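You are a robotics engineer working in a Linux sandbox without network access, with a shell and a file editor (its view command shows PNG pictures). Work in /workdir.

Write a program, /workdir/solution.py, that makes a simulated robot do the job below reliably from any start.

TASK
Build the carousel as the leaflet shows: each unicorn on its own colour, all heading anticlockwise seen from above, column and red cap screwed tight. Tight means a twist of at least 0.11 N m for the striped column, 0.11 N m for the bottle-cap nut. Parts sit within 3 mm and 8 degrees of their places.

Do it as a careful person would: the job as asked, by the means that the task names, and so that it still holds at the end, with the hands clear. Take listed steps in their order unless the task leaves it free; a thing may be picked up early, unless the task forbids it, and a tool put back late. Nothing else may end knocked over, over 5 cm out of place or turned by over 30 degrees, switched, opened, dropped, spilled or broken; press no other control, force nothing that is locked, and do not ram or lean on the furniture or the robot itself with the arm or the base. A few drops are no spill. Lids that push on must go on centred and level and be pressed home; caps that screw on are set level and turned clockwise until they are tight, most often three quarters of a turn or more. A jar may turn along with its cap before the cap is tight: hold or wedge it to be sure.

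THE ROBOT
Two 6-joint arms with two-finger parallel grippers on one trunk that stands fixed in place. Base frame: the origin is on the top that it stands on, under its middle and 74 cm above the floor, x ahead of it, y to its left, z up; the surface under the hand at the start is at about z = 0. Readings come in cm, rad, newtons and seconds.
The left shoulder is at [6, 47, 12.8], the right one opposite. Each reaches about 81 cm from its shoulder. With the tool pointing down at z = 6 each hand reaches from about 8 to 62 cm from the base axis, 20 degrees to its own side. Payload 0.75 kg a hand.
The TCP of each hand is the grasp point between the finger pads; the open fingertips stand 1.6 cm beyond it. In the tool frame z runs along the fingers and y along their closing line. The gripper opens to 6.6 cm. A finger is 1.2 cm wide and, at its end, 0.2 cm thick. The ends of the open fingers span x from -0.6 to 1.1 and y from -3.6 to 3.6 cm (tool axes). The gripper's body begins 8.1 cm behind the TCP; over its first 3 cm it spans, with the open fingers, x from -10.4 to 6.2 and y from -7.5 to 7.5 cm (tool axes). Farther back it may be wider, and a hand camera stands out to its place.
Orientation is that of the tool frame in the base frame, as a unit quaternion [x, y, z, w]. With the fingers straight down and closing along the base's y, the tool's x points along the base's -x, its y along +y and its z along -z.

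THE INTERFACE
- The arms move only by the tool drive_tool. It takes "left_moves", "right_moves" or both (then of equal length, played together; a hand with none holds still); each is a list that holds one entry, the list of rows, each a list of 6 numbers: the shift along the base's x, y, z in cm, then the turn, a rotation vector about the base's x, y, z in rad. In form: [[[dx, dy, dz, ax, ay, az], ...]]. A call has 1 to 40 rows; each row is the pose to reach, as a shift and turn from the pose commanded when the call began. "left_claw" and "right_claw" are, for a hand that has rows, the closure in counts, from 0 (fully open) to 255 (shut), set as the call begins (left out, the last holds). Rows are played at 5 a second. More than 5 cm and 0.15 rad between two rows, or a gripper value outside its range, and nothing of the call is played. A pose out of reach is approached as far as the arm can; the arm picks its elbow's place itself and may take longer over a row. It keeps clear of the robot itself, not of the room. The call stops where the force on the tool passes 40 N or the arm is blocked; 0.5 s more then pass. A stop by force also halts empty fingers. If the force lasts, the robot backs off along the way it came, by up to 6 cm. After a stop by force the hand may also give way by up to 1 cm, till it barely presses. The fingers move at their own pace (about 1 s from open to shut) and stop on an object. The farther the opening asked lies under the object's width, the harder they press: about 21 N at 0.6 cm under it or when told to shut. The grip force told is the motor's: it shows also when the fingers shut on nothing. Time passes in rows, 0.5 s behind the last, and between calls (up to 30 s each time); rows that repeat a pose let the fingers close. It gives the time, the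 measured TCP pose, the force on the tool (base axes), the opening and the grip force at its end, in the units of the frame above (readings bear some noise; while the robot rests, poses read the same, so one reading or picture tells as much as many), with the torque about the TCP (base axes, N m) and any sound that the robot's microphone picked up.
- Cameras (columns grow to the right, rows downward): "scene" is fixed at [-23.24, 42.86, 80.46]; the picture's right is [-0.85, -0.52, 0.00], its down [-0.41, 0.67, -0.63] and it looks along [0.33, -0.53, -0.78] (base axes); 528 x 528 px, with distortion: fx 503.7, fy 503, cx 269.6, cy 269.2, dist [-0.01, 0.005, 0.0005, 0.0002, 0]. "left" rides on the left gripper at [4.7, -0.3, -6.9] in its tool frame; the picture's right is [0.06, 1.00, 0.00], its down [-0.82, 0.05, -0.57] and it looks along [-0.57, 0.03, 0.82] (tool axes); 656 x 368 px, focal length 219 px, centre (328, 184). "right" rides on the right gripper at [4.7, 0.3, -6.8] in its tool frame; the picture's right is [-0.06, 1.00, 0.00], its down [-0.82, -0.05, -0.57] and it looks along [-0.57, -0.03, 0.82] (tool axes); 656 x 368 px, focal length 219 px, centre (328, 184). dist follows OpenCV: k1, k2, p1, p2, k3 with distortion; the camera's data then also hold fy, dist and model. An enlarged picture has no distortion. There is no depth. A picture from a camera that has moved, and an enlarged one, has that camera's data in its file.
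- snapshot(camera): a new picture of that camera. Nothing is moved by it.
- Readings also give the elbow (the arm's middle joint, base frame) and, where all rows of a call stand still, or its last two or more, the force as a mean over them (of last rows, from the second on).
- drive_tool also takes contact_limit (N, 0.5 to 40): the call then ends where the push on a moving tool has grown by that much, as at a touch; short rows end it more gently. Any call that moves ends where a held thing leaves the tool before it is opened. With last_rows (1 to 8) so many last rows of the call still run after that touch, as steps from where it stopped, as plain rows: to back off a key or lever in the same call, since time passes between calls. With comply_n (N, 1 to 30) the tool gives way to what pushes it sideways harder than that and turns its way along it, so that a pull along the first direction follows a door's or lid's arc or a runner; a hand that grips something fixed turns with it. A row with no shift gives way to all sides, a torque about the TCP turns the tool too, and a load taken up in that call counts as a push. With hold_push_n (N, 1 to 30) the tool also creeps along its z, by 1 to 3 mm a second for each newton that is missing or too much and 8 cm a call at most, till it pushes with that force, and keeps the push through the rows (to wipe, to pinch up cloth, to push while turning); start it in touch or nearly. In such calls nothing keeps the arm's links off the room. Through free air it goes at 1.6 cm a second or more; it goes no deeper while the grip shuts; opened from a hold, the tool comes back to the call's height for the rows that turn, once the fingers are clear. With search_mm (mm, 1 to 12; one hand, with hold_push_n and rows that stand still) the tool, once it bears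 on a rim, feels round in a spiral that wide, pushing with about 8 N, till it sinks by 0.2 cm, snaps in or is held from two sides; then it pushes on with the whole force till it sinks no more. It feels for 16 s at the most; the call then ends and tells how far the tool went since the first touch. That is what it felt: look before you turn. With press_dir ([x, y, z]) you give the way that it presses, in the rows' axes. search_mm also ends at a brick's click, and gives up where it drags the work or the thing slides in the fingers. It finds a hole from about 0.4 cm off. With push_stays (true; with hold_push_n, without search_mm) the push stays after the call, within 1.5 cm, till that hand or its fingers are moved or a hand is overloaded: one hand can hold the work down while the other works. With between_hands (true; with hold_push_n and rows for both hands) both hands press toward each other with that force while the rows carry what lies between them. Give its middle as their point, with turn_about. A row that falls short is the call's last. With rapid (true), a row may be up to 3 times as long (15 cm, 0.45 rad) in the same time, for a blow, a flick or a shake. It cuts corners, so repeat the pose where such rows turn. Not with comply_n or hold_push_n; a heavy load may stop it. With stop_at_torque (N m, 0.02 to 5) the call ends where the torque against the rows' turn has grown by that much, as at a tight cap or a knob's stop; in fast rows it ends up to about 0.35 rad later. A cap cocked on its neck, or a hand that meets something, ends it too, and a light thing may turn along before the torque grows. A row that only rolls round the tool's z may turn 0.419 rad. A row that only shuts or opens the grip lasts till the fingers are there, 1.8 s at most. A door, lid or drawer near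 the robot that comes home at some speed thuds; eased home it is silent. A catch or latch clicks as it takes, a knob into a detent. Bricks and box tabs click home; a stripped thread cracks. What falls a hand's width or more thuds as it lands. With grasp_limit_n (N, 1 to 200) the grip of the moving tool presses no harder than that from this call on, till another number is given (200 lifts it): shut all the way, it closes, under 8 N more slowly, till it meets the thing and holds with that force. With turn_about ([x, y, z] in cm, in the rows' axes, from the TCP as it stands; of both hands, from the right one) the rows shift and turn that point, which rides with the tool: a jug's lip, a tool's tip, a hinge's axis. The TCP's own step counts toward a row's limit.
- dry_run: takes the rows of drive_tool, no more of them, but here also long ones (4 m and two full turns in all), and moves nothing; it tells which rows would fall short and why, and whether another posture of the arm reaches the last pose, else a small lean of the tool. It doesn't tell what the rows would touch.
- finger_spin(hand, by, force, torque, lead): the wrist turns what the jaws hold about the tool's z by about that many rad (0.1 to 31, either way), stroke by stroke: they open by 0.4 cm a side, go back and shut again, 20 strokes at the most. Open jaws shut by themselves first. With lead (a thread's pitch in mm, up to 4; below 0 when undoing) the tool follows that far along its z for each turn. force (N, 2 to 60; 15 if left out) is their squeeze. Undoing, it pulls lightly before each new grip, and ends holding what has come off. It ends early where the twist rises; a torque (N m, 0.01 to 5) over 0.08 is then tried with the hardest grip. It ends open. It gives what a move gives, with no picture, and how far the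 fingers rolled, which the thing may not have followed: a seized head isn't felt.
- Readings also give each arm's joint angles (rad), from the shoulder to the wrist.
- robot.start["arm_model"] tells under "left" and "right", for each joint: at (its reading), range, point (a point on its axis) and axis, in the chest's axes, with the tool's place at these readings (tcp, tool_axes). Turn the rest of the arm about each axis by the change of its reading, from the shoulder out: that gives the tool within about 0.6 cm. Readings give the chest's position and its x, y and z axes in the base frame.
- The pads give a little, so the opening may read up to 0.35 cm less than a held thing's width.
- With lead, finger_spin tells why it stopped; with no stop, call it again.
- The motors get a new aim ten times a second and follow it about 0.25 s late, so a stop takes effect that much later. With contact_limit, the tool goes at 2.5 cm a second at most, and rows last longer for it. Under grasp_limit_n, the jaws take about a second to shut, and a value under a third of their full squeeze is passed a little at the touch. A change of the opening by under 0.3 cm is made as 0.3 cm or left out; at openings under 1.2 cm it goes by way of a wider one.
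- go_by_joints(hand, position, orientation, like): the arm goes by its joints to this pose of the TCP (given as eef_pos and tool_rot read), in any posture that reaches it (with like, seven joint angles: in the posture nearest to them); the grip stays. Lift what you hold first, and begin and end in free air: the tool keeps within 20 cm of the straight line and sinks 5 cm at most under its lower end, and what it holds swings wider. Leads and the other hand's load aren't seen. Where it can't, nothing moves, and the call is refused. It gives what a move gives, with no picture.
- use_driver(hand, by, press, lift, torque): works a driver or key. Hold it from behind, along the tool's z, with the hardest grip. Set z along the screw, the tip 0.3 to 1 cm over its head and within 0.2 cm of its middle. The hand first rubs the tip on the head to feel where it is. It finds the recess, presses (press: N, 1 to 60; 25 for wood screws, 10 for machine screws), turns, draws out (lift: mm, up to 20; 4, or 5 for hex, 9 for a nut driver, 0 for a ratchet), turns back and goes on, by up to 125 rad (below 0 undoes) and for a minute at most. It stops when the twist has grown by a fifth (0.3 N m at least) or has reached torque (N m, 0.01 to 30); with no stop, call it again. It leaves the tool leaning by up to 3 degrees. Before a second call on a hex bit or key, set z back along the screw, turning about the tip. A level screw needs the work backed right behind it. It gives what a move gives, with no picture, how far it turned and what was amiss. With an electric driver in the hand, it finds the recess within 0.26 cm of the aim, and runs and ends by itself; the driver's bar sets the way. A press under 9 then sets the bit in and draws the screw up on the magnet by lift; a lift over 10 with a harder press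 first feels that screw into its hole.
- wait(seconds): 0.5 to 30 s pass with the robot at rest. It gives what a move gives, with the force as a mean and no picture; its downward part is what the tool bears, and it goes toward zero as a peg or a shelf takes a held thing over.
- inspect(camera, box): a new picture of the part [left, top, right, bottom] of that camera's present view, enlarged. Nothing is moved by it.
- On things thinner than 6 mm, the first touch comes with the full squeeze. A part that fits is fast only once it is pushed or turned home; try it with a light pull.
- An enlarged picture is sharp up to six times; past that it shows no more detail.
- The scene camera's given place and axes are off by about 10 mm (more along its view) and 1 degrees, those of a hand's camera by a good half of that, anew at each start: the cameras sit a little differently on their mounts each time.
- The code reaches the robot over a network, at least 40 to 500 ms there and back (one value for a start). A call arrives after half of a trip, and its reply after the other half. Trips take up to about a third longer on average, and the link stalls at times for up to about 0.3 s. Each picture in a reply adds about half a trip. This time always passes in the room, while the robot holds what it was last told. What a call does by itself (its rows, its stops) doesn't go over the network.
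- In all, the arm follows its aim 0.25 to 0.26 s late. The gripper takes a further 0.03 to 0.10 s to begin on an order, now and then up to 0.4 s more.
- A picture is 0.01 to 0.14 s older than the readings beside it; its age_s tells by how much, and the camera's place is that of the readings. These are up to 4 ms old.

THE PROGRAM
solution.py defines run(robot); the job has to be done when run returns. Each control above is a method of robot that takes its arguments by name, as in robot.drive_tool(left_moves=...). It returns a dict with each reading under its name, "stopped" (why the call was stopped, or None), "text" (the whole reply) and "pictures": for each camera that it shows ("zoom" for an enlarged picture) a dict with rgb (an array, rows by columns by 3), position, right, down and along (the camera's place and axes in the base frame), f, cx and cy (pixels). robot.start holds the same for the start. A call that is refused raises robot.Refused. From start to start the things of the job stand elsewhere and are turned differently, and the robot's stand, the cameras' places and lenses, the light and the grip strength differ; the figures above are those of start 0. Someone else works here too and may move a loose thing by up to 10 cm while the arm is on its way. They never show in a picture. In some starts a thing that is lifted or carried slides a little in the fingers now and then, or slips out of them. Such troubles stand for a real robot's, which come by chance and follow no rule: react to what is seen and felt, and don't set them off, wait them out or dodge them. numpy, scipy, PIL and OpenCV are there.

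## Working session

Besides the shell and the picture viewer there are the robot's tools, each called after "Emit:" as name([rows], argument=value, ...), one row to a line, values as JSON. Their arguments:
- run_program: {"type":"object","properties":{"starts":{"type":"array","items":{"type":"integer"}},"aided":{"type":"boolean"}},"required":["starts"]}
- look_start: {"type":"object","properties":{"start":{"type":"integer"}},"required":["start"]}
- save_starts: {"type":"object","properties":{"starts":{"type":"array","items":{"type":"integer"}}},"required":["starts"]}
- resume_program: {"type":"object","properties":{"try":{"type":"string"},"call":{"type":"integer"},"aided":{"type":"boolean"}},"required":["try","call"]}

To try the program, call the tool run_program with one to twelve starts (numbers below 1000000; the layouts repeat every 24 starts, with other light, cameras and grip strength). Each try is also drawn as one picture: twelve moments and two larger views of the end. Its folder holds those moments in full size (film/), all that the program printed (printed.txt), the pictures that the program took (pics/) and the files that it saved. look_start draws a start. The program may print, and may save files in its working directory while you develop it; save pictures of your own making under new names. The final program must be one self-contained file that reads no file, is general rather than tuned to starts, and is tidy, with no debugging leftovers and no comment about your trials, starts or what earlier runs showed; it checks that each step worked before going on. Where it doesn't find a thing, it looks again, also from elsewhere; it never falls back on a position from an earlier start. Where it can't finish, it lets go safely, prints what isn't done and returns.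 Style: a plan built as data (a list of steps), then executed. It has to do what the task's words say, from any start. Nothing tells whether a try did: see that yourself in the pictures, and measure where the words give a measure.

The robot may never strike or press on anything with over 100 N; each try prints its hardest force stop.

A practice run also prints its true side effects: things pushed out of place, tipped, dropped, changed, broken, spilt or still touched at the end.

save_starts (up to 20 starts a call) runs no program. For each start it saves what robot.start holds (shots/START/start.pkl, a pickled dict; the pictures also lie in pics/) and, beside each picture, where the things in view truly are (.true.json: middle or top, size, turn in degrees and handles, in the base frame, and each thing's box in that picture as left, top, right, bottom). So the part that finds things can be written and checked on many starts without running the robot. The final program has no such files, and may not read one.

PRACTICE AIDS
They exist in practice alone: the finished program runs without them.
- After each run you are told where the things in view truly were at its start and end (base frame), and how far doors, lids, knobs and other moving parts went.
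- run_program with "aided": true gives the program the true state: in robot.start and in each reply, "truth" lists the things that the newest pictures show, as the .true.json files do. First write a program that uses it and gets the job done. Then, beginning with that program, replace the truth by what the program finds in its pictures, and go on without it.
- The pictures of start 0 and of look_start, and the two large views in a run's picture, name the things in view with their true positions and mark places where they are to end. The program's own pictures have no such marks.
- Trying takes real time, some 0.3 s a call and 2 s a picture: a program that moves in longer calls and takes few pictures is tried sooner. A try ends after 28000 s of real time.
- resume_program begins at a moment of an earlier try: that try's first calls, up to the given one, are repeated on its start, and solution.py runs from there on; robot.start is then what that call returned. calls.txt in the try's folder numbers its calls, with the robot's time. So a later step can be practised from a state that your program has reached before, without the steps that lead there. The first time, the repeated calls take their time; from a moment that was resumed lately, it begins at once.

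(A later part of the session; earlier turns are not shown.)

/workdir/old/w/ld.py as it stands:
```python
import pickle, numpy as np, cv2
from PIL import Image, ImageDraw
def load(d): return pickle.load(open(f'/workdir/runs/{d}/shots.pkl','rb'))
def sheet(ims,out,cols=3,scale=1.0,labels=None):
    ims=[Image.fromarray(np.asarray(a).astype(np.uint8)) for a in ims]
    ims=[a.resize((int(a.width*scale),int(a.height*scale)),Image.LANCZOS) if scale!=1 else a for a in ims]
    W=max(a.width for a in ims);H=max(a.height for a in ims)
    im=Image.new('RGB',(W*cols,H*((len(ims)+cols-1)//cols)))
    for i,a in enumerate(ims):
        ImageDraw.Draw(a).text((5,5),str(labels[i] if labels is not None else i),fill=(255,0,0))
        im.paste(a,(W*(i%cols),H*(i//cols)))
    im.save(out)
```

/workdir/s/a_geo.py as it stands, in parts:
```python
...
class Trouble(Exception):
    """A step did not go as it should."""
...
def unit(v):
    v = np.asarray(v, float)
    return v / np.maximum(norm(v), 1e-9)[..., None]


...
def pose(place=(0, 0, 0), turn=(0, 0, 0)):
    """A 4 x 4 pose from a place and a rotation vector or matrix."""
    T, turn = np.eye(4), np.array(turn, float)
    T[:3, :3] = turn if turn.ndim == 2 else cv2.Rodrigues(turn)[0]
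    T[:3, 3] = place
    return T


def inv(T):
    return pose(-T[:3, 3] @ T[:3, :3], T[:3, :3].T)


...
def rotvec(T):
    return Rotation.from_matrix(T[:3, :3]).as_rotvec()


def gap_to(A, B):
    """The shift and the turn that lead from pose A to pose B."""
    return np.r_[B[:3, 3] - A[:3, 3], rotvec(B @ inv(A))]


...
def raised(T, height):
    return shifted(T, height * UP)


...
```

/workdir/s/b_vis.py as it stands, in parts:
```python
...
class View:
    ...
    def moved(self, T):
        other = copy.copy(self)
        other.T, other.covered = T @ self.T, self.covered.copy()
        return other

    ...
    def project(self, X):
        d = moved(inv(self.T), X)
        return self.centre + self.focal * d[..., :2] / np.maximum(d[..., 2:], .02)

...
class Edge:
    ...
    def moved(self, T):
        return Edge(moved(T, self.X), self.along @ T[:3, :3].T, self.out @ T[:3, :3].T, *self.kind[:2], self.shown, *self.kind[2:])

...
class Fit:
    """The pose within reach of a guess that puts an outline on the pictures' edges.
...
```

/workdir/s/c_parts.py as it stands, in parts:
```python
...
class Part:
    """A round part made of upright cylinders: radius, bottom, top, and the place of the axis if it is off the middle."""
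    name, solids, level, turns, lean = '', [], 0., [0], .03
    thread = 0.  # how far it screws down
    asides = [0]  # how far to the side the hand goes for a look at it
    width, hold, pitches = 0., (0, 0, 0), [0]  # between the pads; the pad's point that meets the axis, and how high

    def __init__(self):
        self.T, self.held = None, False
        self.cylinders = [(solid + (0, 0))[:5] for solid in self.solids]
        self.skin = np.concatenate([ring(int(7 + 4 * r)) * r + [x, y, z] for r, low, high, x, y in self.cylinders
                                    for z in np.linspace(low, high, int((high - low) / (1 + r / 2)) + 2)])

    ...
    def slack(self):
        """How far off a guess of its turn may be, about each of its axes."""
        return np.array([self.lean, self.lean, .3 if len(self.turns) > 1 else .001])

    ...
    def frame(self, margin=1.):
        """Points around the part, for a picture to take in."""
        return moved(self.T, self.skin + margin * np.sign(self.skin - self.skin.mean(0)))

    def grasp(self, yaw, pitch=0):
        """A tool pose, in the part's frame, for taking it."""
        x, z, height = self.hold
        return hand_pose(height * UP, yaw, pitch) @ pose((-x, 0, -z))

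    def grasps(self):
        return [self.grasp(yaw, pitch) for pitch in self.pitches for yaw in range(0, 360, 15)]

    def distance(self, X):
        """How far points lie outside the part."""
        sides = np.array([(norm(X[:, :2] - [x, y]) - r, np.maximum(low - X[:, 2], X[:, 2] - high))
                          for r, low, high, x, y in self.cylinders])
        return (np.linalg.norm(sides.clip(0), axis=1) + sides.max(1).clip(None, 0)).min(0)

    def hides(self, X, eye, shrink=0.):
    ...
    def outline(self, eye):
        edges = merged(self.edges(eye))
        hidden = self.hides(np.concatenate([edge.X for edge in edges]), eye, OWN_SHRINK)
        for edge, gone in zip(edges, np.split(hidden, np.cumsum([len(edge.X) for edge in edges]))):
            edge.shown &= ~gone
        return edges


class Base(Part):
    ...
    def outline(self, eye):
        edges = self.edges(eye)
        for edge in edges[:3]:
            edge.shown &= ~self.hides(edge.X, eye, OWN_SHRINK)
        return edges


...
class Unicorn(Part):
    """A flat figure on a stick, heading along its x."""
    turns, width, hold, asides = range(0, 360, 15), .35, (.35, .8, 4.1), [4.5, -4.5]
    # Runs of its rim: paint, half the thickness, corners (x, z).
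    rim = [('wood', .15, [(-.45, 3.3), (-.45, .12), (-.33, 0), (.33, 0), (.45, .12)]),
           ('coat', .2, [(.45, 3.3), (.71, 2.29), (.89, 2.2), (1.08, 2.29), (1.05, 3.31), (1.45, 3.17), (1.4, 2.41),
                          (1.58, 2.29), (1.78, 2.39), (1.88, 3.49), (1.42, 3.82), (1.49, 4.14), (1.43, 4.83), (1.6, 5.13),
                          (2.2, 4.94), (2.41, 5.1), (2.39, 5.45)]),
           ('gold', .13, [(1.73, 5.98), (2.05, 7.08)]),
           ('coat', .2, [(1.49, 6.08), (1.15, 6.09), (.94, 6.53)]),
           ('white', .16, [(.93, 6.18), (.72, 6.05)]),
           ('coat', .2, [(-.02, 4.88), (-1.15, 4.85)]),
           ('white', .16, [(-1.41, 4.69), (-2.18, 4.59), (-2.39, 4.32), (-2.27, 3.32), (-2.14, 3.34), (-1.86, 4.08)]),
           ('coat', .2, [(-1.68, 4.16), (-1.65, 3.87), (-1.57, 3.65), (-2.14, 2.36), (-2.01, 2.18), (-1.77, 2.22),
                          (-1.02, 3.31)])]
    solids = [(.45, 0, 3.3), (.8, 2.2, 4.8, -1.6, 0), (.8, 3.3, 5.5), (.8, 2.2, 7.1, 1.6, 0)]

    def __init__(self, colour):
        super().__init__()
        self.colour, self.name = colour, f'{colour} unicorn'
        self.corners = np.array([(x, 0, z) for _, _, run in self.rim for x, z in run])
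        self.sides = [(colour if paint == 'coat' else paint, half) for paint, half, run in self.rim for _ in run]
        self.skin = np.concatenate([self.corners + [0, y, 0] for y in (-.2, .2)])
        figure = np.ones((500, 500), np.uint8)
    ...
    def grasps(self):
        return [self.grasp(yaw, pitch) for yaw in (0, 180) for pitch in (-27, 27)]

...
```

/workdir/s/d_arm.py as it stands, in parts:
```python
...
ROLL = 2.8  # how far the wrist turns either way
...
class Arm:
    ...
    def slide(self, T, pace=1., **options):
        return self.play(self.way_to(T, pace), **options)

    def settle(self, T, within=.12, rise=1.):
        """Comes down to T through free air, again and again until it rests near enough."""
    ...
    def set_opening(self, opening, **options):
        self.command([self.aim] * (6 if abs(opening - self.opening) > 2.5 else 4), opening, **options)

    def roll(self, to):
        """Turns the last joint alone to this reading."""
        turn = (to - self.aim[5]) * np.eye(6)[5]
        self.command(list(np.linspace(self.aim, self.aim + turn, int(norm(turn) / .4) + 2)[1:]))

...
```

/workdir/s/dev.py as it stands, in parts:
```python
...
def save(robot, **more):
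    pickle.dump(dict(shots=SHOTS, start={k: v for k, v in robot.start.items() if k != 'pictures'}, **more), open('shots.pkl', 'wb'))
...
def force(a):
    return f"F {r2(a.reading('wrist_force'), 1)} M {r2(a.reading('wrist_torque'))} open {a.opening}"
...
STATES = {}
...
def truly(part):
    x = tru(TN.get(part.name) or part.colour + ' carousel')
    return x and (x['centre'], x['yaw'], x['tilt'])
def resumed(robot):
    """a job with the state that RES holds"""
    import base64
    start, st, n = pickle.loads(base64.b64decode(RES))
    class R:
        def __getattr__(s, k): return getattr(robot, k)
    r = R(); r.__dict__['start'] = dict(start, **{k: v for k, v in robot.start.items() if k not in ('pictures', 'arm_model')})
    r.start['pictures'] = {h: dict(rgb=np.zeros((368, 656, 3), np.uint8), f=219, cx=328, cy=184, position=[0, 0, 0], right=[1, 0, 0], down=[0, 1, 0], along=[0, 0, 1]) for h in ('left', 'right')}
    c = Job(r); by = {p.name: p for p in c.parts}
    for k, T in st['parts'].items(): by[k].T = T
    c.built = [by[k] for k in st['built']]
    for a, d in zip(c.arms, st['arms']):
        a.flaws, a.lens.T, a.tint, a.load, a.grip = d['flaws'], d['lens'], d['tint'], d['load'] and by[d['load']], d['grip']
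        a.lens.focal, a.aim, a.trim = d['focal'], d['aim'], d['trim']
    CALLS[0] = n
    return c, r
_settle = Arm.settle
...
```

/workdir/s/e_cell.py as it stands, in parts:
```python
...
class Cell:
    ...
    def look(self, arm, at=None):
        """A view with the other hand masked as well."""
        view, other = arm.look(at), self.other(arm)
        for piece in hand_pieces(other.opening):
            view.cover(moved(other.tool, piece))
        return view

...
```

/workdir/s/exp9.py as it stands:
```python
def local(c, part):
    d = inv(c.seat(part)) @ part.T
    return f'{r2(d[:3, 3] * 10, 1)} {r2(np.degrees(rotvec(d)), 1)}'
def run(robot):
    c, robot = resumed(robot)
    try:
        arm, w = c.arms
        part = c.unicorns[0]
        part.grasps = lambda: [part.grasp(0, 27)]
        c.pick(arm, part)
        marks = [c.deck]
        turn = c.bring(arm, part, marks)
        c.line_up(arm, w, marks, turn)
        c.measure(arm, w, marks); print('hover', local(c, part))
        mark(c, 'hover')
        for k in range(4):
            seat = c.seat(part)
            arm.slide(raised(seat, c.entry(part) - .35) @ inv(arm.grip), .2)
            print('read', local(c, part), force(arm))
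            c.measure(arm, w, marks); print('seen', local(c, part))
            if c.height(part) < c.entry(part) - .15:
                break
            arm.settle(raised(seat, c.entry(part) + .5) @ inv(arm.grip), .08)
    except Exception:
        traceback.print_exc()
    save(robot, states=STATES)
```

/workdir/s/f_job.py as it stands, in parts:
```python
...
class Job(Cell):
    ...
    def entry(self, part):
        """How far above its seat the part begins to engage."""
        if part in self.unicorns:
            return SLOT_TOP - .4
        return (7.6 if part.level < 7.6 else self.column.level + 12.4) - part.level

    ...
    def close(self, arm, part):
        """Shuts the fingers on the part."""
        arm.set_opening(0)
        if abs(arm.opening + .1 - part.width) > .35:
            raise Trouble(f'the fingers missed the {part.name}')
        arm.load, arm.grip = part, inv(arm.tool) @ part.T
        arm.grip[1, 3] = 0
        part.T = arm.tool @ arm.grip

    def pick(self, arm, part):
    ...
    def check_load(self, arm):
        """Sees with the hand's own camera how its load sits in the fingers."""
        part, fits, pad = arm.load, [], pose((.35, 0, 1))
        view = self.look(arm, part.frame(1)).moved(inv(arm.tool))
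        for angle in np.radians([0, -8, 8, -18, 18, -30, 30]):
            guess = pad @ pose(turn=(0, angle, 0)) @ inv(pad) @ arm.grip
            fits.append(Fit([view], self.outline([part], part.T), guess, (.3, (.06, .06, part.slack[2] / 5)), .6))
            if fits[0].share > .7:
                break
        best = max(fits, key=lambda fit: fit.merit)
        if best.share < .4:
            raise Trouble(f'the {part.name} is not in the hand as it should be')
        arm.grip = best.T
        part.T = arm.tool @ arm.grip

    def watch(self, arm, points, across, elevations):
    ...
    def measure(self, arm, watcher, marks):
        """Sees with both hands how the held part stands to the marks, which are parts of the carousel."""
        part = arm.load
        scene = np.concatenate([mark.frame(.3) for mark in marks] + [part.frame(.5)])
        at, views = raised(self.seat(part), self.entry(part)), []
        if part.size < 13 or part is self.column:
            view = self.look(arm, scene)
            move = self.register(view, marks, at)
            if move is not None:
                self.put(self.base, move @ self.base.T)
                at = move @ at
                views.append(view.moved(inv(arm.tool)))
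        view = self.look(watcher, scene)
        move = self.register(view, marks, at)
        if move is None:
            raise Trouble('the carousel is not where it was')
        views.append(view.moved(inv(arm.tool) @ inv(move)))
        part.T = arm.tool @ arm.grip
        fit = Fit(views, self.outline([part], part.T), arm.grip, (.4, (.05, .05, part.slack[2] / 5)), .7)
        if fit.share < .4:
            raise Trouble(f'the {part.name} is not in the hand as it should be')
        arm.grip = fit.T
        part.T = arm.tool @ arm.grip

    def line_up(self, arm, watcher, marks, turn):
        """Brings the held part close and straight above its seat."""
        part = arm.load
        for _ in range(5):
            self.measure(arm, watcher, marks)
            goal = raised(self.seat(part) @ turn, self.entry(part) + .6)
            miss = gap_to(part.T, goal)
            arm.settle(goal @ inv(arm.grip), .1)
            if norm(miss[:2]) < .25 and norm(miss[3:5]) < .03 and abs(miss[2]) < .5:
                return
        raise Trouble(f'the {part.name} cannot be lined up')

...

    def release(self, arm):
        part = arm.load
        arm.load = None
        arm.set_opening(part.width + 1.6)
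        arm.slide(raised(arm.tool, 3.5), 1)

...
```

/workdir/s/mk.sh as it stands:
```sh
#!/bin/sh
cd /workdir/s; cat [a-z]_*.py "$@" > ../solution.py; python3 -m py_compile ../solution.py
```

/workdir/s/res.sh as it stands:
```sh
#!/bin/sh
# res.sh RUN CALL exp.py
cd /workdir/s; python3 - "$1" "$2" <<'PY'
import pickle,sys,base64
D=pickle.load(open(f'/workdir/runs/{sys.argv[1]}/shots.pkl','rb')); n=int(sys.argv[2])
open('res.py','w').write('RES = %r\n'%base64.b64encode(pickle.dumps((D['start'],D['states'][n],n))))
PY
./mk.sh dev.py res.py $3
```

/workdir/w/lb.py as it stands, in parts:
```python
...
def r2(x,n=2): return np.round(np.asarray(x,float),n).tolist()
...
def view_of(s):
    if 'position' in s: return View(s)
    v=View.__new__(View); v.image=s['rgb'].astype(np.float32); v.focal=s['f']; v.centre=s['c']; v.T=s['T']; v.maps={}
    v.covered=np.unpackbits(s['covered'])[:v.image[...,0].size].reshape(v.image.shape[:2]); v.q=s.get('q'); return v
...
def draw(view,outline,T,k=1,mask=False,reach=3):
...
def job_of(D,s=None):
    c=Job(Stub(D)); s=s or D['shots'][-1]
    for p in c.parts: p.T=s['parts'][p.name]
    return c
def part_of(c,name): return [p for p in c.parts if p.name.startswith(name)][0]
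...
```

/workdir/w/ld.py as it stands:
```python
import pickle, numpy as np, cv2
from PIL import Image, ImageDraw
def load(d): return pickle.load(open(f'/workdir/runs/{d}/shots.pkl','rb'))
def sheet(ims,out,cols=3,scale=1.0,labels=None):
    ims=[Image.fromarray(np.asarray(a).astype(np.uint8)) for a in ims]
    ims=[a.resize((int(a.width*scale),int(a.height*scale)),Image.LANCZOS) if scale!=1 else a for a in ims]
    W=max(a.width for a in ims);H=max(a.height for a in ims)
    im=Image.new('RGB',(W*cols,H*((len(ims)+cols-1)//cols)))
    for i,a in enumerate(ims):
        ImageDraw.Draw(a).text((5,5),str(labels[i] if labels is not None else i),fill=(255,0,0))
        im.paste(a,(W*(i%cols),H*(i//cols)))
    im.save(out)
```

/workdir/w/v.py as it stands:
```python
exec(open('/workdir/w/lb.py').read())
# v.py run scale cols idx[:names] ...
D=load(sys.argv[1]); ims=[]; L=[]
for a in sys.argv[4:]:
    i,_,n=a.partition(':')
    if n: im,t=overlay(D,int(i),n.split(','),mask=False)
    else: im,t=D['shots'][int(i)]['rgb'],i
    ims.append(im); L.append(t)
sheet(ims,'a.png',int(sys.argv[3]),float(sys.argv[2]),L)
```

```bash
cd /workdir/s; python3 - <<'E'
import re
s=open('c_parts.py').read()
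a=s.index("    rim = [('wood'"); b=s.index("    solids = [(.45, 0, 3.3)")
s=s[:a]+"""    rim = [('wood', .145, [(-.45, 3.3), (-.45, .14), (-.3, 0), (.3, 0), (.45, .14)]),
           ('coat', .2, [(.45, 3.32), (.71, 2.28), (.91, 2.18), (1.11, 2.29), (1.03, 3.3), (1.48, 3.16), (1.39, 2.42),
                         (1.58, 2.26), (1.79, 2.37), (1.92, 3.38), (1.4, 3.74), (1.49, 4.03), (1.42, 4.63), (1.58, 5.13),
                         (2.21, 4.95), (2.43, 5.12), (2.42, 5.41)]),
           ('gold', .145, [(1.73, 5.94), (2.06, 7.11)]),
           ('coat', .2, [(1.42, 6.13), (1.15, 6.12), (.93, 6.53)]),
           ('white', .155, [(.91, 6.2), (.68, 6.08)]),
           ('coat', .2, [(-.06, 4.94), (-1.12, 4.83)]),
           ('white', .155, [(-1.47, 4.69), (-2.21, 4.59), (-2.4, 4.34), (-2.28, 3.33), (-2.1, 3.33), (-1.82, 4.08)]),
           ('coat', .2, [(-1.68, 4.17), (-1.65, 3.87), (-1.54, 3.49), (-2.14, 2.4), (-1.99, 2.19), (-1.75, 2.21),
                         (-1.09, 3.32)])]
"""+s[b:]
open('c_parts.py','w').write(s)
s=open('f_job.py').read()
s=s.replace("""        arm.load, arm.grip = part, inv(arm.tool) @ part.T
        arm.grip[1, 3] = 0""","""        arm.load, arm.grip, part.held = part, inv(arm.tool) @ part.T, True
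        arm.grip[1, 3] = 0""")
s=s.replace("""        part = arm.load
        arm.load = None
        arm.set_opening(part.width + 1.6)
        arm.slide(raised(arm.tool, 3.5), 1)""","""        self.let_go(arm)
        arm.slide(raised(arm.tool, 3.5), 1)""")
s=s.replace("""        arm.load = None
        arm.set_opening(part.width + 1.6)
        arm.roll(ROLL)""","""        self.let_go(arm)
        arm.roll(ROLL)""")
s=s.replace("""    def release(self, arm):""","""    def let_go(self, arm):
        part, arm.load = arm.load, None
        part.held = False
        arm.set_opening(part.width + 1.6)

    def release(self, arm):""")
s=s.replace("""        if best.share < .4:
            raise Trouble(f'the {part.name} is not in the hand as it should be')
        arm.grip = best.T""","""        if best.share < .3:
            raise Trouble(f'the {part.name} is not in the hand as it should be')
        arm.grip = best.T""")
open('f_job.py','w').write(s)
s=open('dev.py').read()
s=s.replace("        a.lens.focal, a.aim, a.trim = d['focal'], d['aim'], d['trim']\n","        a.lens.focal, a.aim, a.trim = d['focal'], d['aim'], d['trim']\n        if a.load: a.load.held = True\n")
open('dev.py','w').write(s)
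E
./res.sh 029_start5 233 exp9.py; cat ../w/lb.py | head -60
```

```text
import os,sys,pickle,glob
os.chdir('/workdir/w')
for f in sorted(glob.glob('/workdir/s/[a-z]_*.py')): exec(compile(open(f).read(),f,'exec'))
from ld import load,sheet
def r2(x,n=2): return np.round(np.asarray(x,float),n).tolist()
def show(T): return f'{r2(T[:3,3])} yaw {yaw_of(T):.1f} tilt {r2(np.degrees(T[:2,2]),1)}'
def view_of(s):
    if 'position' in s: return View(s)
    v=View.__new__(View); v.image=s['rgb'].astype(np.float32); v.focal=s['f']; v.centre=s['c']; v.T=s['T']; v.maps={}
    v.covered=np.unpackbits(s['covered'])[:v.image[...,0].size].reshape(v.image.shape[:2]); v.q=s.get('q'); return v
def truth(L,name):
    if isinstance(L,dict): L=L['start']['truth']
    return [x for x in L if name in x['name']][0]
def draw(view,outline,T,k=1,mask=False,reach=3):
    im=view.image.copy()
    if mask: im[view.covered>0]=im[view.covered>0]*.6+[0,0,80]
    im=cv2.resize(im.clip(0,255).astype(np.uint8),None,fx=k,fy=k,interpolation=cv2.INTER_CUBIC)
    if outline is None: return im
    E=outline(view.eye(T))
    dot=lambda u,c,r:cv2.circle(im,tuple(np.round(((u+.5)*k-.5)*16).astype(int)),r,c,-1,cv2.LINE_AA,4)
    for e in E:
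        for u in view.project(moved(T,e.X[e.shown])):
            if np.abs(u).max()<5000: dot(u,(255,0,0),14)
    for u in find_edges(view,E,T,reach)[0][1]: dot(u,(0,255,0),10)
    return im
class Stub:
    def __init__(s,D,k=0):
        s.start=dict(D['start'],pictures=pickle.load(open(f'/workdir/shots/{k}/start.pkl','rb'))['pictures'])
def cell_of(D):
    c=Cell(Stub(D))
    for a in c.arms:
        sh=[s for s in D['shots'] if s['side']==a.side]
        if sh: a.lens.T=sh[-1]['lens']; a.flaws=sh[-1]['flaws']
    return c
def load2(d): return pickle.load(open(f'/workdir/runs/{d}/shots2.pkl','rb'))
TN={'spacer':'spacer','cap':'nut','deck':'carousel deck','canopy':'striped canopy','column':'column','base':'carousel base'}
def true_pose(D,part):
    t=truth(D,TN.get(part.name) or part.colour+' carousel'); c=np.array(t['centre']); h=t['size'][2]
    return yawed(t['yaw']-90*(part.name=='deck'),c-[0,0,h/2]),t
def job_of(D,s=None):
    c=Job(Stub(D)); s=s or D['shots'][-1]
    for p in c.parts: p.T=s['parts'][p.name]
    return c
def part_of(c,name): return [p for p in c.parts if p.name.startswith(name)][0]
def overlay(D,i,names,mask=True,k=1,reach=.6):
    """fits each named part alone and draws it"""
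    s=D['shots'][i]; c=job_of(D,s); v=view_of(s); E=[]; txt=str(i)
    for n in names:
        p=part_of(c,n); o=c.outline([p],p.T); f=Fit([v],o,p.T,(.5,p.slack),reach); txt+=f' {n} {f.share:.2f} {f.support:.0f}'
        E+=[e.moved(f.T) for e in o(v.eye(f.T))]
    return draw(v,lambda e:E,pose(),k,mask),txt
```

Emit:
resume_program(try="029_start5", call=233, aided=true)

```text
start 5: the program ran to its end; ended at 620 s after 19 calls; force stops 0; side effects: uc pink is still touched; picture: runs/033_start5/film.png
truly, at the start (base frame, cm): carousel base middle [20.3, -2.3, 3.8], turned -42.0 degrees; wooden spacer middle [17.1, 22.8, 1.3], turned -81.0 degrees; carousel deck middle [4.9, -23.8, 1.6], turned 95.0 degrees; pink carousel unicorn middle [7.9, 24.0, 4.2], turned -90.0 degrees; yellow carousel unicorn middle [1.9, 24.0, 4.2], turned -90.0 degrees; green carousel unicorn middle [13.9, 24.0, 4.2], turned -90.0 degrees; blue carousel unicorn middle [7.9, 15.0, 4.2], turned -90.0 degrees; purple carousel unicorn middle [13.9, 15.0, 4.2], turned -90.0 degrees; striped canopy middle [22.2, -27.0, 3.0], turned 89.0 degrees; striped column middle [22.0, 15.0, 6.8], turned 90.0 degrees; bottle-cap nut middle [19.3, 27.7, 1.3], turned 121.0 degrees; carousel leaflet middle [45.5, -6.5, 13.3], turned -96.0 degrees; rider board middle [12.5, 19.5, 1.1], turned -90.0 degrees; canopy board middle [13.4, -26.9, 0.3], turned -91.0 degrees
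truly, at the end (base frame, cm): carousel base middle [20.4, -2.5, 3.8], turned -43.0 degrees; carousel deck middle [20.4, -2.5, 5.4], turned 179.0 degrees; pink carousel unicorn middle [20.5, 3.2, 10.4], turned 178.0 degrees; yellow carousel unicorn middle [1.8, 24.2, 4.2], turned -90.0 degrees; green carousel unicorn middle [13.9, 24.2, 4.2], turned -90.0 degrees; blue carousel unicorn middle [7.9, 15.2, 4.2], turned -90.0 degrees; purple carousel unicorn middle [13.9, 15.2, 4.2], turned -90.0 degrees; striped canopy middle [22.2, -27.0, 3.0], turned 89.0 degrees; striped column middle [20.4, -2.5, 12.7], turned -6.0 degrees; bottle-cap nut middle [19.2, 27.9, 1.3], turned 121.0 degrees; rider board middle [12.4, 19.7, 1.1], turned -90.0 degrees; canopy board middle [13.4, -26.9, 0.3], turned -91.0 degrees; carousel leaflet middle [45.5, -6.5, 13.3], turned -96.0 degrees
584 refit pink unicorn True [#0 sh 0.83 sup 182 d [0.2, 0.32, -0.0] [0.4, -0.5, 0.8]]
595 settle n2 [-0.07, 0.08, -0.06] [0.2, -0.1, -0.3]
595 refit pink unicorn True [#1 sh 0.64 sup 113 d [0.05, 0.08, 0.02] [-0.2, -0.2, -0.1]]
598 settle n1 [0.05, -0.03, 0.04] [0.0, 0.3, 0.4]
602 check_load [#2 sh 0.23 sup 29 d [0.04, 0.24, -0.01] [0.0, 0.0, -0.1]] part [7.73, 24.58, 2.86] yaw -88.8 tilt [-2.7, 1.7] true ([7.8, 24.2, 6.4], -89.0, 2)
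605 pick pink unicorn grip [2.34, -0.0, 4.48] [-0.44, -0.01, -0.9] F [-1.7, 3.3, -4.6] M [-0.01, -0.09, 0.0] open 0.19
610 check_load [#3 sh 0.13 sup 15 d [0.01, 0.02, 0.02] [0.6, 0.1, 3.3]] part [19.06, 3.54, 7.94] yaw 179.0 tilt [15.7, 0.2] true ([20.2, 3.3, 11.3], 178.0, 3)
614 settle n1 [0.09, -0.0, -0.12] [-0.0, 0.0, 0.0]
619 watch [13.6, -8.0, 14.9] [0.41, 0.69, -0.6]
619 register [#4 sh 0.91 sup 207 d [0.22, -0.1, 0.1] [-0.4, 0.6, 0.1]]
619 register [#5 sh 0.92 sup 287 d [0.09, -0.04, -0.22] [0.3, -0.4, -0.5]]
Traceback (most recent call last):
  File "solution.py", line 1545, in run
    c.line_up(arm, w, marks, turn)
    ~~~~~~~~~^^^^^^^^^^^^^^^^^^^^^
  File "solution.py", line 1350, in line_up
    self.measure(arm, watcher, marks)
    ~~~~~~~~~~~~^^^^^^^^^^^^^^^^^^^^^
  File "solution.py", line 1463, in outer
    r = inner(self, *a, **k)
  File "solution.py", line 1342, in measure
    raise Trouble(f'the {part.name} is not in the hand as it should be')
<run_path>.Trouble: the pink unicorn is not in the hand as it should be
```

```bash
cd /workdir/w; python3 v.py 033_start5 1 2 2:pink 3:pink 4:deck 5:deck,pink && ls -la a.png
```

```text
-rw-r--r-- 1 agent agent 1214469 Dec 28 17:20 a.png
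```

View /workdir/w/a.png

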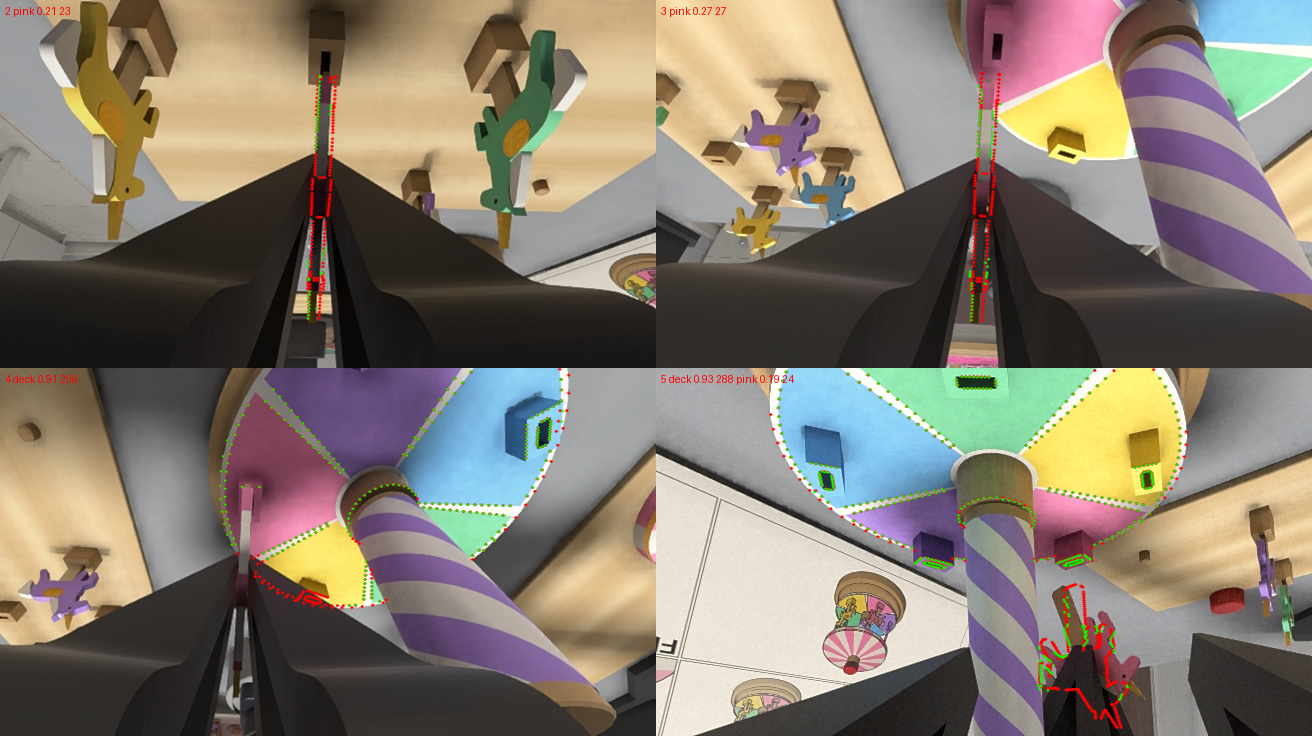

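```bash
cd /workdir/w; cat > g1.py <<'E'
exec(open('/workdir/w/lb.py').read())
D=load('033_start5'); ims=[]
for i in (2,4):
    s=D['shots'][i]; c=job_of(D,s); v=view_of(s); p=part_of(c,'pink'); p.held=True
    g=inv(p.grasp(0,27)); p.T=s['tool']@g
    o=c.outline([p],p.T)
    f=Fit([v],o,p.T,((.2,.04,.2),(.012,.04,.012)),.2)
    print(f.share,f.support,r2(gap_to(p.T,f.T),3), r2(inv(s['tool'])@f.T,3))
    u=v.project(moved(f.T,[0,0,2.5])).astype(int); k=5
    for oo in (None,o):
        im=draw(v,oo,f.T,k,False)
        x0=(u[0]-30)*k; y0=max(u[1]-65,0)*k
        ims.append(im[y0:y0+190*k,x0:x0+60*k])
from PIL import Image
Image.fromarray(np.concatenate(ims,1)).save('a.png')
E
python3 g1.py
```

```text
0.46658857595043784 52.16686091172878 [-0.015, 0.032, -0.027, -0.009, -0.004, 0.006] [[-0.895, 0.004, -0.446, 2.252], [0.006, 1.0, -0.004, -0.016], [0.446, -0.006, -0.895, 4.462], [0.0, 0.0, 0.0, 1.0]]
0.41725605143583044 42.814214678689694 [0.003, 0.018, -0.013, -0.005, -0.005, 0.006] [[-0.889, 0.006, -0.459, 2.216], [0.008, 1.0, -0.003, -0.018], [0.459, -0.006, -0.889, 4.466], [0.0, 0.0, 0.0, 1.0]]
```

View /workdir/w/a.png

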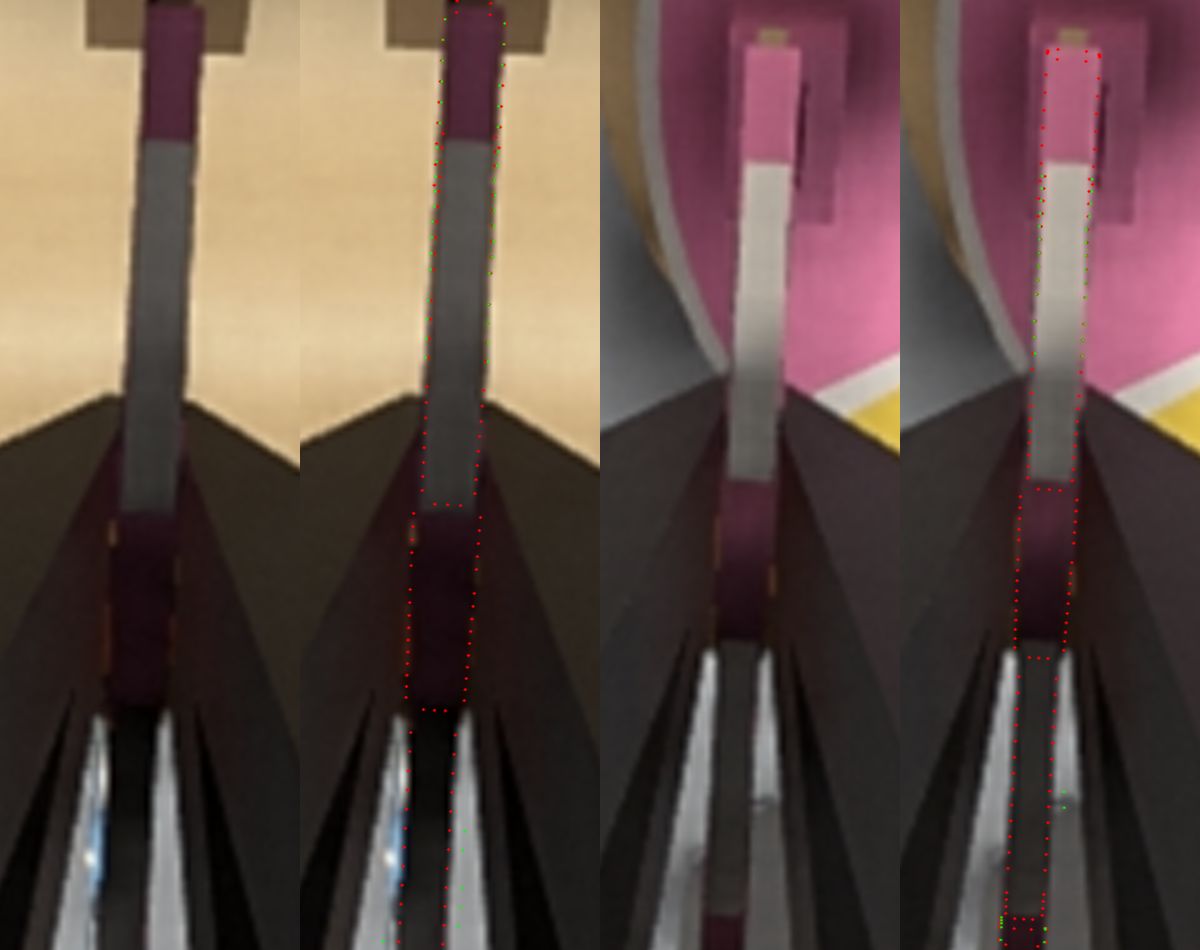

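```bash
cd /workdir/s; python3 - <<'E'
s=open('c_parts.py').read()
s=s.replace("""    def grasps(self):
        return [self.grasp(yaw, pitch) for pitch in self.pitches for yaw in range(0, 360, 15)]
""","""    def grasps(self):
        return [self.grasp(yaw, pitch) for pitch in self.pitches for yaw in range(0, 360, 15)]

    def squared(self, grip):
        \"\"\"The pose in the tool frame that the shutting fingers push the part into.\"\"\"
        z = unit(grip[:3, 2] * [1, 0, 1])
        x = unit(np.cross(grip[:3, 1] * [not self.flat, 1, not self.flat], z))
        return pose(grip[:3, 3] * [1, 0, 1], np.c_[x, np.cross(z, x), z])
""")
s=s.replace("""    asides = [0]  # how far""","""    flat, play = False, (.35, (.06, .06, .03))  # play: how far off its pose in the fingers may be
    asides = [0]  # how far""")
s=s.replace("""    # Runs of its rim:""","""    flat, play = True, ((.3, .03, .3), (.008, .06, .008))
    # Runs of its rim:""")
open('c_parts.py','w').write(s)
s=open('f_job.py').read()
s=s.replace("""part, inv(arm.tool) @ part.T, True
        arm.grip[1, 3] = 0
""","""part, part.squared(inv(arm.tool) @ part.T), True
""")
s=s.replace("""        for angle in np.radians([0, -8, 8, -18, 18, -30, 30]):
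            guess = pad @ pose(turn=(0, angle, 0)) @ inv(pad) @ arm.grip
            fits.append(Fit([view], self.outline([part], part.T), guess, (.3, (.06, .06, part.slack[2] / 5)), .6))
            if fits[0].share > .7:
                break
        best = max(fits, key=lambda fit: fit.merit)
        if best.share < .3:
            raise Trouble(f'the {part.name} is not in the hand as it should be')
        arm.grip = best.T
        part.T = arm.tool @ arm.grip
""","""        if part.flat:
            if Fit([view], self.outline([part], part.T), arm.grip, part.play, .2).support < 12:
                raise Trouble(f'the {part.name} is not in the hand')
        else:
            self.fit_load(arm, [view])

    def fit_load(self, arm, views):
        \"\"\"Finds the load's pose in views that are given in the tool frame. It may have swung between the pads.\"\"\"
        part, fits, pad = arm.load, [], pose((.35, 0, 1))
        part.T, grip = arm.tool @ arm.grip, part.squared(arm.grip) if part.flat else arm.grip
        for angle in np.radians([0, -8, 8, -18, 18, -30, 30]):
            guess = pad @ pose(turn=(0, angle, 0)) @ inv(pad) @ grip
            fits.append(Fit(views, self.outline([part], part.T), guess, part.play, .6))
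            if fits[0].share > .6:
                break
        best = max(fits, key=lambda fit: fit.merit)
        if best.share < .4:
            raise Trouble(f'the {part.name} is not in the hand as it should be')
        arm.grip = best.T
        part.T = arm.tool @ arm.grip
""")
s=s.replace("""        part, fits, pad = arm.load, [], pose((.35, 0, 1))
        view = self.look(arm, part.frame(1))""","""        part = arm.load
        view = self.look(arm, part.frame(1))""")
a=s.index("        part.T = arm.tool @ arm.grip\n        fit = Fit(views, self.outline"); b=s.index("    def line_up")
s=s[:a]+"        self.fit_load(arm, views)\n\n"+s[b:]
open('f_job.py','w').write(s)
E
./res.sh 029_start5 233 exp9.py
```

```text
(no output)
```

Emit:
resume_program(try="029_start5", call=233, aided=true)

```text
start 5: the program ran to its end; ended at 636 s after 28 calls; force stops 0; side effects: uc pink is still touched; picture: runs/034_start5/film.png
truly, at the start (base frame, cm): carousel base middle [20.3, -2.3, 3.8], turned -42.0 degrees; wooden spacer middle [17.1, 22.8, 1.3], turned -81.0 degrees; carousel deck middle [4.9, -23.8, 1.6], turned 95.0 degrees; pink carousel unicorn middle [7.9, 24.0, 4.2], turned -90.0 degrees; yellow carousel unicorn middle [1.9, 24.0, 4.2], turned -90.0 degrees; green carousel unicorn middle [13.9, 24.0, 4.2], turned -90.0 degrees; blue carousel unicorn middle [7.9, 15.0, 4.2], turned -90.0 degrees; purple carousel unicorn middle [13.9, 15.0, 4.2], turned -90.0 degrees; striped canopy middle [22.2, -27.0, 3.0], turned 89.0 degrees; striped column middle [22.0, 15.0, 6.8], turned 90.0 degrees; bottle-cap nut middle [19.3, 27.7, 1.3], turned 121.0 degrees; carousel leaflet middle [45.5, -6.5, 13.3], turned -96.0 degrees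; rider board middle [12.5, 19.5, 1.1], turned -90.0 degrees; canopy board middle [13.4, -26.9, 0.3], turned -91.0 degrees
truly, at the end (base frame, cm): carousel base middle [20.4, -2.5, 3.8], turned -43.0 degrees; carousel deck middle [20.4, -2.5, 5.4], turned 179.0 degrees; pink carousel unicorn middle [20.6, 3.1, 9.1], turned 179.0 degrees; yellow carousel unicorn middle [1.8, 24.1, 4.2], turned -90.0 degrees; green carousel unicorn middle [13.8, 24.2, 4.2], turned -90.0 degrees; blue carousel unicorn middle [7.9, 15.1, 4.2], turned -90.0 degrees; purple carousel unicorn middle [13.9, 15.2, 4.2], turned -90.0 degrees; striped canopy middle [22.2, -27.0, 3.0], turned 89.0 degrees; striped column middle [20.4, -2.5, 12.7], turned -6.0 degrees; bottle-cap nut middle [19.1, 27.9, 1.3], turned 122.0 degrees; rider board middle [12.3, 19.7, 1.1], turned -90.0 degrees; canopy board middle [13.4, -26.9, 0.3], turned -91.0 degrees; carousel leaflet middle [45.5, -6.5, 13.3], turned -96.0 degrees
584 refit pink unicorn True [#0 sh 0.83 sup 182 d [0.2, 0.32, -0.0] [0.4, -0.5, 0.8]]
592 settle n1 [0.07, 0.05, 0.11] [-0.1, 0.2, 0.2]
592 refit pink unicorn True [#1 sh 0.79 sup 121 d [0.08, 0.12, 0.0] [-0.0, -0.2, -0.1]]
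595 settle n1 [-0.06, -0.04, 0.06] [-0.2, -0.1, -0.1]
600 check_load [#2 sh 0.48 sup 54 d [0.03, -0.02, 0.07] [-0.3, 0.0, -0.3]] part [7.62, 24.48, 2.86] yaw -89.5 tilt [-1.8, 0.2] true ([7.7, 24.1, 6.3], -89.0, 2)
603 pick pink unicorn grip [2.3, 0.0, 4.48] [-0.46, 0.0, -0.89] F [-0.6, -1.2, -3.7] M [-0.12, -0.09, -0.05] open 0.19
608 check_load [#3 sh 0.45 sup 50 d [0.07, -0.02, -0.01] [-0.2, 0.0, -0.1]] part [20.39, 3.69, 7.56] yaw 178.5 tilt [-0.4, 0.1] true ([20.4, 3.5, 11.0], 179.0, 2)
611 settle n1 [0.07, -0.03, 0.21] [-0.4, -0.3, 0.0]
616 watch [13.6, -8.0, 14.8] [0.41, 0.69, -0.6]
616 register [#4 sh 0.89 sup 217 d [0.21, -0.12, 0.11] [-0.6, 0.6, 0.2]]
616 register [#5 sh 0.90 sup 281 d [0.11, -0.05, -0.24] [0.4, -0.6, -0.5]]
616 measure [#4,5 sh 0.68 sup 180 d [-0.06, -0.02, 0.06] [-0.2, 0.8, -0.1]] off [-0.2, 0.11, 2.27] [0.1, -1.6, 0.0]
630 settle n5 [0.15, -0.03, 0.2] [-0.1, -0.2, -0.0]
630 register [#6 sh 0.89 sup 229 d [-0.0, 0.0, 0.07] [0.0, 0.1, 0.2]]
630 register [#7 sh 0.91 sup 281 d [0.1, -0.06, -0.34] [0.3, -0.6, -0.7]]
630 measure [#6,7 sh 0.65 sup 167 d [-0.0, -0.02, 0.02] [-0.2, -0.1, -0.1]] off [0.16, -0.04, 1.93] [-0.1, -0.2, -0.2]
hover [-1.5, 0.6, 19.3] [0.1, 0.2, -0.2]
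== hover: call 258 t 630
read [0.2, 0.5, 7.1] [-0.1, -0.2, 0.2] F [2.6, -5.6, -0.3] M [-0.06, -0.19, 0.12] open 0.19
635 register [#8 sh 0.92 sup 223 d [-0.0, 0.0, -0.07] [-0.0, -0.0, 0.2]]
635 register [#9 sh 0.89 sup 267 d [0.05, -0.08, -0.29] [0.4, -0.5, -0.7]]
635 measure [#8,9 sh 0.04 sup 10 d [0.06, 0.0, -0.08] [-0.0, -0.3, -0.0]] off [-0.02, -0.04, 0.78] [0.1, 0.4, 0.1]
seen [0.2, 0.5, 7.8] [-0.1, -0.4, 0.1]
```

```bash
cd /workdir/s; cat > exp11.py <<'E'
def local(c, part):
    d = inv(c.seat(part)) @ part.T
    return f'{r2(d[:3, 3] * 10, 1)} {r2(np.degrees(rotvec(d)), 1)}'
def run(robot):
    c, robot = resumed(robot)
    import builtins, io, contextlib
    try:
        arm, w = c.arms
        part = c.unicorns[0]
        marks = [c.deck]
        for y in (0, .05, .1, .15, .2, -.05, -.1, -.15, -.2, 0, 0):
            seat = c.seat(part) @ pose((0, y, 0))
            with contextlib.redirect_stdout(io.StringIO()):
                arm.settle(raised(seat, c.entry(part) + .5) @ inv(arm.grip), .1)
            a = local(c, part)
            arm.slide(raised(seat, c.entry(part) - .45) @ inv(arm.grip), .2)
            b = local(c, part)
            with contextlib.redirect_stdout(io.StringIO()):
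                c.measure(arm, w, marks)
            print(y, 'hover', a, 'read', b, 'seen', local(c, part), force(arm), truly(part))
            arm.slide(raised(seat, c.entry(part) + 1.2) @ inv(arm.grip), .4)
    except Exception:
        traceback.print_exc()
    save(robot, states=STATES)
E
./res.sh 034_start5 258 exp11.py
```

```text
(no output)
```

Emit:
resume_program(try="034_start5", call=258, aided=true)

```text
start 5: the program ran to its end; ended at 675 s after 23 calls; force stops 0; side effects: uc pink is still touched; picture: runs/035_start5/film.png
truly, at the start (base frame, cm): carousel base middle [20.3, -2.3, 3.8], turned -42.0 degrees; wooden spacer middle [17.1, 22.8, 1.3], turned -81.0 degrees; carousel deck middle [4.9, -23.8, 1.6], turned 95.0 degrees; pink carousel unicorn middle [7.9, 24.0, 4.2], turned -90.0 degrees; yellow carousel unicorn middle [1.9, 24.0, 4.2], turned -90.0 degrees; green carousel unicorn middle [13.9, 24.0, 4.2], turned -90.0 degrees; blue carousel unicorn middle [7.9, 15.0, 4.2], turned -90.0 degrees; purple carousel unicorn middle [13.9, 15.0, 4.2], turned -90.0 degrees; striped canopy middle [22.2, -27.0, 3.0], turned 89.0 degrees; striped column middle [22.0, 15.0, 6.8], turned 90.0 degrees; bottle-cap nut middle [19.3, 27.7, 1.3], turned 121.0 degrees; carousel leaflet middle [45.5, -6.5, 13.3], turned -96.0 degrees; rider board middle [12.5, 19.5, 1.1], turned -90.0 degrees; canopy board middle [13.4, -26.9, 0.3], turned -91.0 degrees
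truly, at the end (base frame, cm): carousel base middle [20.4, -2.5, 3.8], turned -43.0 degrees; carousel deck middle [20.4, -2.4, 5.5], turned 179.0 degrees; pink carousel unicorn middle [20.5, 2.9, 9.2], turned 179.0 degrees; yellow carousel unicorn middle [1.8, 24.1, 4.2], turned -90.0 degrees; green carousel unicorn middle [13.8, 24.2, 4.2], turned -90.0 degrees; blue carousel unicorn middle [7.9, 15.1, 4.2], turned -90.0 degrees; purple carousel unicorn middle [13.9, 15.2, 4.2], turned -90.0 degrees; striped canopy middle [22.2, -27.0, 3.0], turned 89.0 degrees; striped column middle [20.4, -2.5, 12.7], turned -6.0 degrees; bottle-cap nut middle [19.1, 27.9, 1.3], turned 122.0 degrees; rider board middle [12.3, 19.7, 1.1], turned -90.0 degrees; canopy board middle [13.4, -26.9, 0.3], turned -91.0 degrees; carousel leaflet middle [45.5, -6.5, 13.3], turned -96.0 degrees
0 hover [0.2, 0.4, 17.7] [0.0, -0.1, 0.1] read [0.4, -0.1, 5.8] [0.0, -0.1, 0.1] seen [0.2, -0.3, 6.3] [-0.1, -0.0, 0.2] F [4.8, -7.6, 1.3] M [0.23, 0.25, -0.1] open 0.19 ([20.6, 3.2, 9.0], 179.0, 0)
0.05 hover [-0.6, 0.9, 18.1] [0.1, 0.1, 0.0] read [0.6, -0.6, 7.8] [-0.2, -0.1, 0.0] seen [0.2, -0.5, 7.7] [-0.1, -0.1, -0.0] F [0.1, 0.2, -0.4] M [0.05, 0.18, -0.04] open 0.19 ([20.6, 3.2, 9.1], 179.0, 0)
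0.1 hover [0.2, 0.6, 16.5] [-0.1, -0.1, 0.1] read [-0.2, 0.8, 7.8] [-0.1, -0.1, 0.0] seen [-0.2, 0.8, 8.0] [-0.1, -0.1, 0.2] F [3.9, -5.4, -0.3] M [0.14, 0.22, -0.09] open 0.19 ([20.6, 3.0, 9.1], 179.0, 0)
Traceback (most recent call last):
  File "solution.py", line 1563, in run
    c.measure(arm, w, marks)
    ~~~~~~~~~^^^^^^^^^^^^^^^
  File "solution.py", line 1475, in outer
    r = inner(self, *a, **k)
  File "solution.py", line 1354, in measure
    raise Trouble('the carousel is not where it was')
<run_path>.Trouble: the carousel is not where it was
```

```bash
cd /workdir/w; sed -i 's/    for p in c.parts: p.T=s\[.parts.\]\[p.name\]/    for p in c.parts: p.T=s["parts"][p.name]; p.held=p.T is not None and p in c.unicorns and any(norm(p.place-t["tool"][:3,3])<5.5 and t["opening"]<1 for t in D["shots"] if abs(t["time"]-s["time"])<3)/' lb.py; python3 v.py 035_start5 1 2 4:deck 5:deck,pink 6:deck 7:deck,pink && ls -la a.png; python3 - <<'E'
exec(open('/workdir/w/lb.py').read())
D=load('035_start5')
for s in D['shots']:
    print(s['side'],[(x['name'][:14],x['centre'],x['yaw'],x['tilt']) for x in s['truth'] if 'pink' in x['name'] or 'deck' in x['name'] or 'base' in x['name']])
E
tail -8 ../runs/035_start5/calls.txt | cut -c1-200
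```

```text
-rw-r--r-- 1 agent agent 1357119 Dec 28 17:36 a.png
left [('carousel base', [20.4, -2.5, 3.8], -43.0, 0), ('carousel deck', [20.4, -2.5, 5.4], 179.0, 0), ('pink carousel ', [20.6, 3.2, 9.0], 179.0, 0)]
right [('carousel base', [20.4, -2.5, 3.8], -43.0, 0), ('carousel deck', [20.4, -2.5, 5.4], 179.0, 0), ('pink carousel ', [20.6, 3.2, 9.0], 179.0, 0)]
left [('carousel base', [20.4, -2.5, 3.8], -43.0, 0), ('carousel deck', [20.4, -2.5, 5.4], 179.0, 0), ('pink carousel ', [20.6, 3.2, 9.1], 179.0, 0)]
right [('carousel base', [20.4, -2.5, 3.8], -43.0, 0), ('carousel deck', [20.4, -2.5, 5.4], 179.0, 0), ('pink carousel ', [20.6, 3.2, 9.1], 179.0, 0)]
left [('carousel base', [20.4, -2.5, 3.8], -43.0, 0), ('carousel deck', [20.4, -2.5, 5.4], 179.0, 0), ('pink carousel ', [20.6, 3.0, 9.1], 179.0, 0)]
right [('carousel base', [20.4, -2.5, 3.8], -43.0, 0), ('carousel deck', [20.4, -2.5, 5.4], 179.0, 0), ('pink carousel ', [20.6, 3.0, 9.1], 179.0, 0)]
left [('carousel base', [20.4, -2.5, 3.8], -43.0, 0), ('carousel deck', [20.4, -2.4, 5.5], 179.0, 4), ('pink carousel ', [20.5, 2.9, 9.2], 179.0, 0)]
right [('carousel base', [20.4, -2.5, 3.8], -43.0, 0), ('carousel deck', [20.4, -2.4, 5.5], 179.0, 4), ('pink carousel ', [20.5, 2.9, 9.2], 179.0, 0)]
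274 664.8 s drive_tool
275 665.2 s inspect
276 666.1 s inspect
277 669.1 s drive_tool
278 671.0 s drive_tool
279 673.8 s drive_tool
280 674.2 s inspect
281 674.9 s inspect
```

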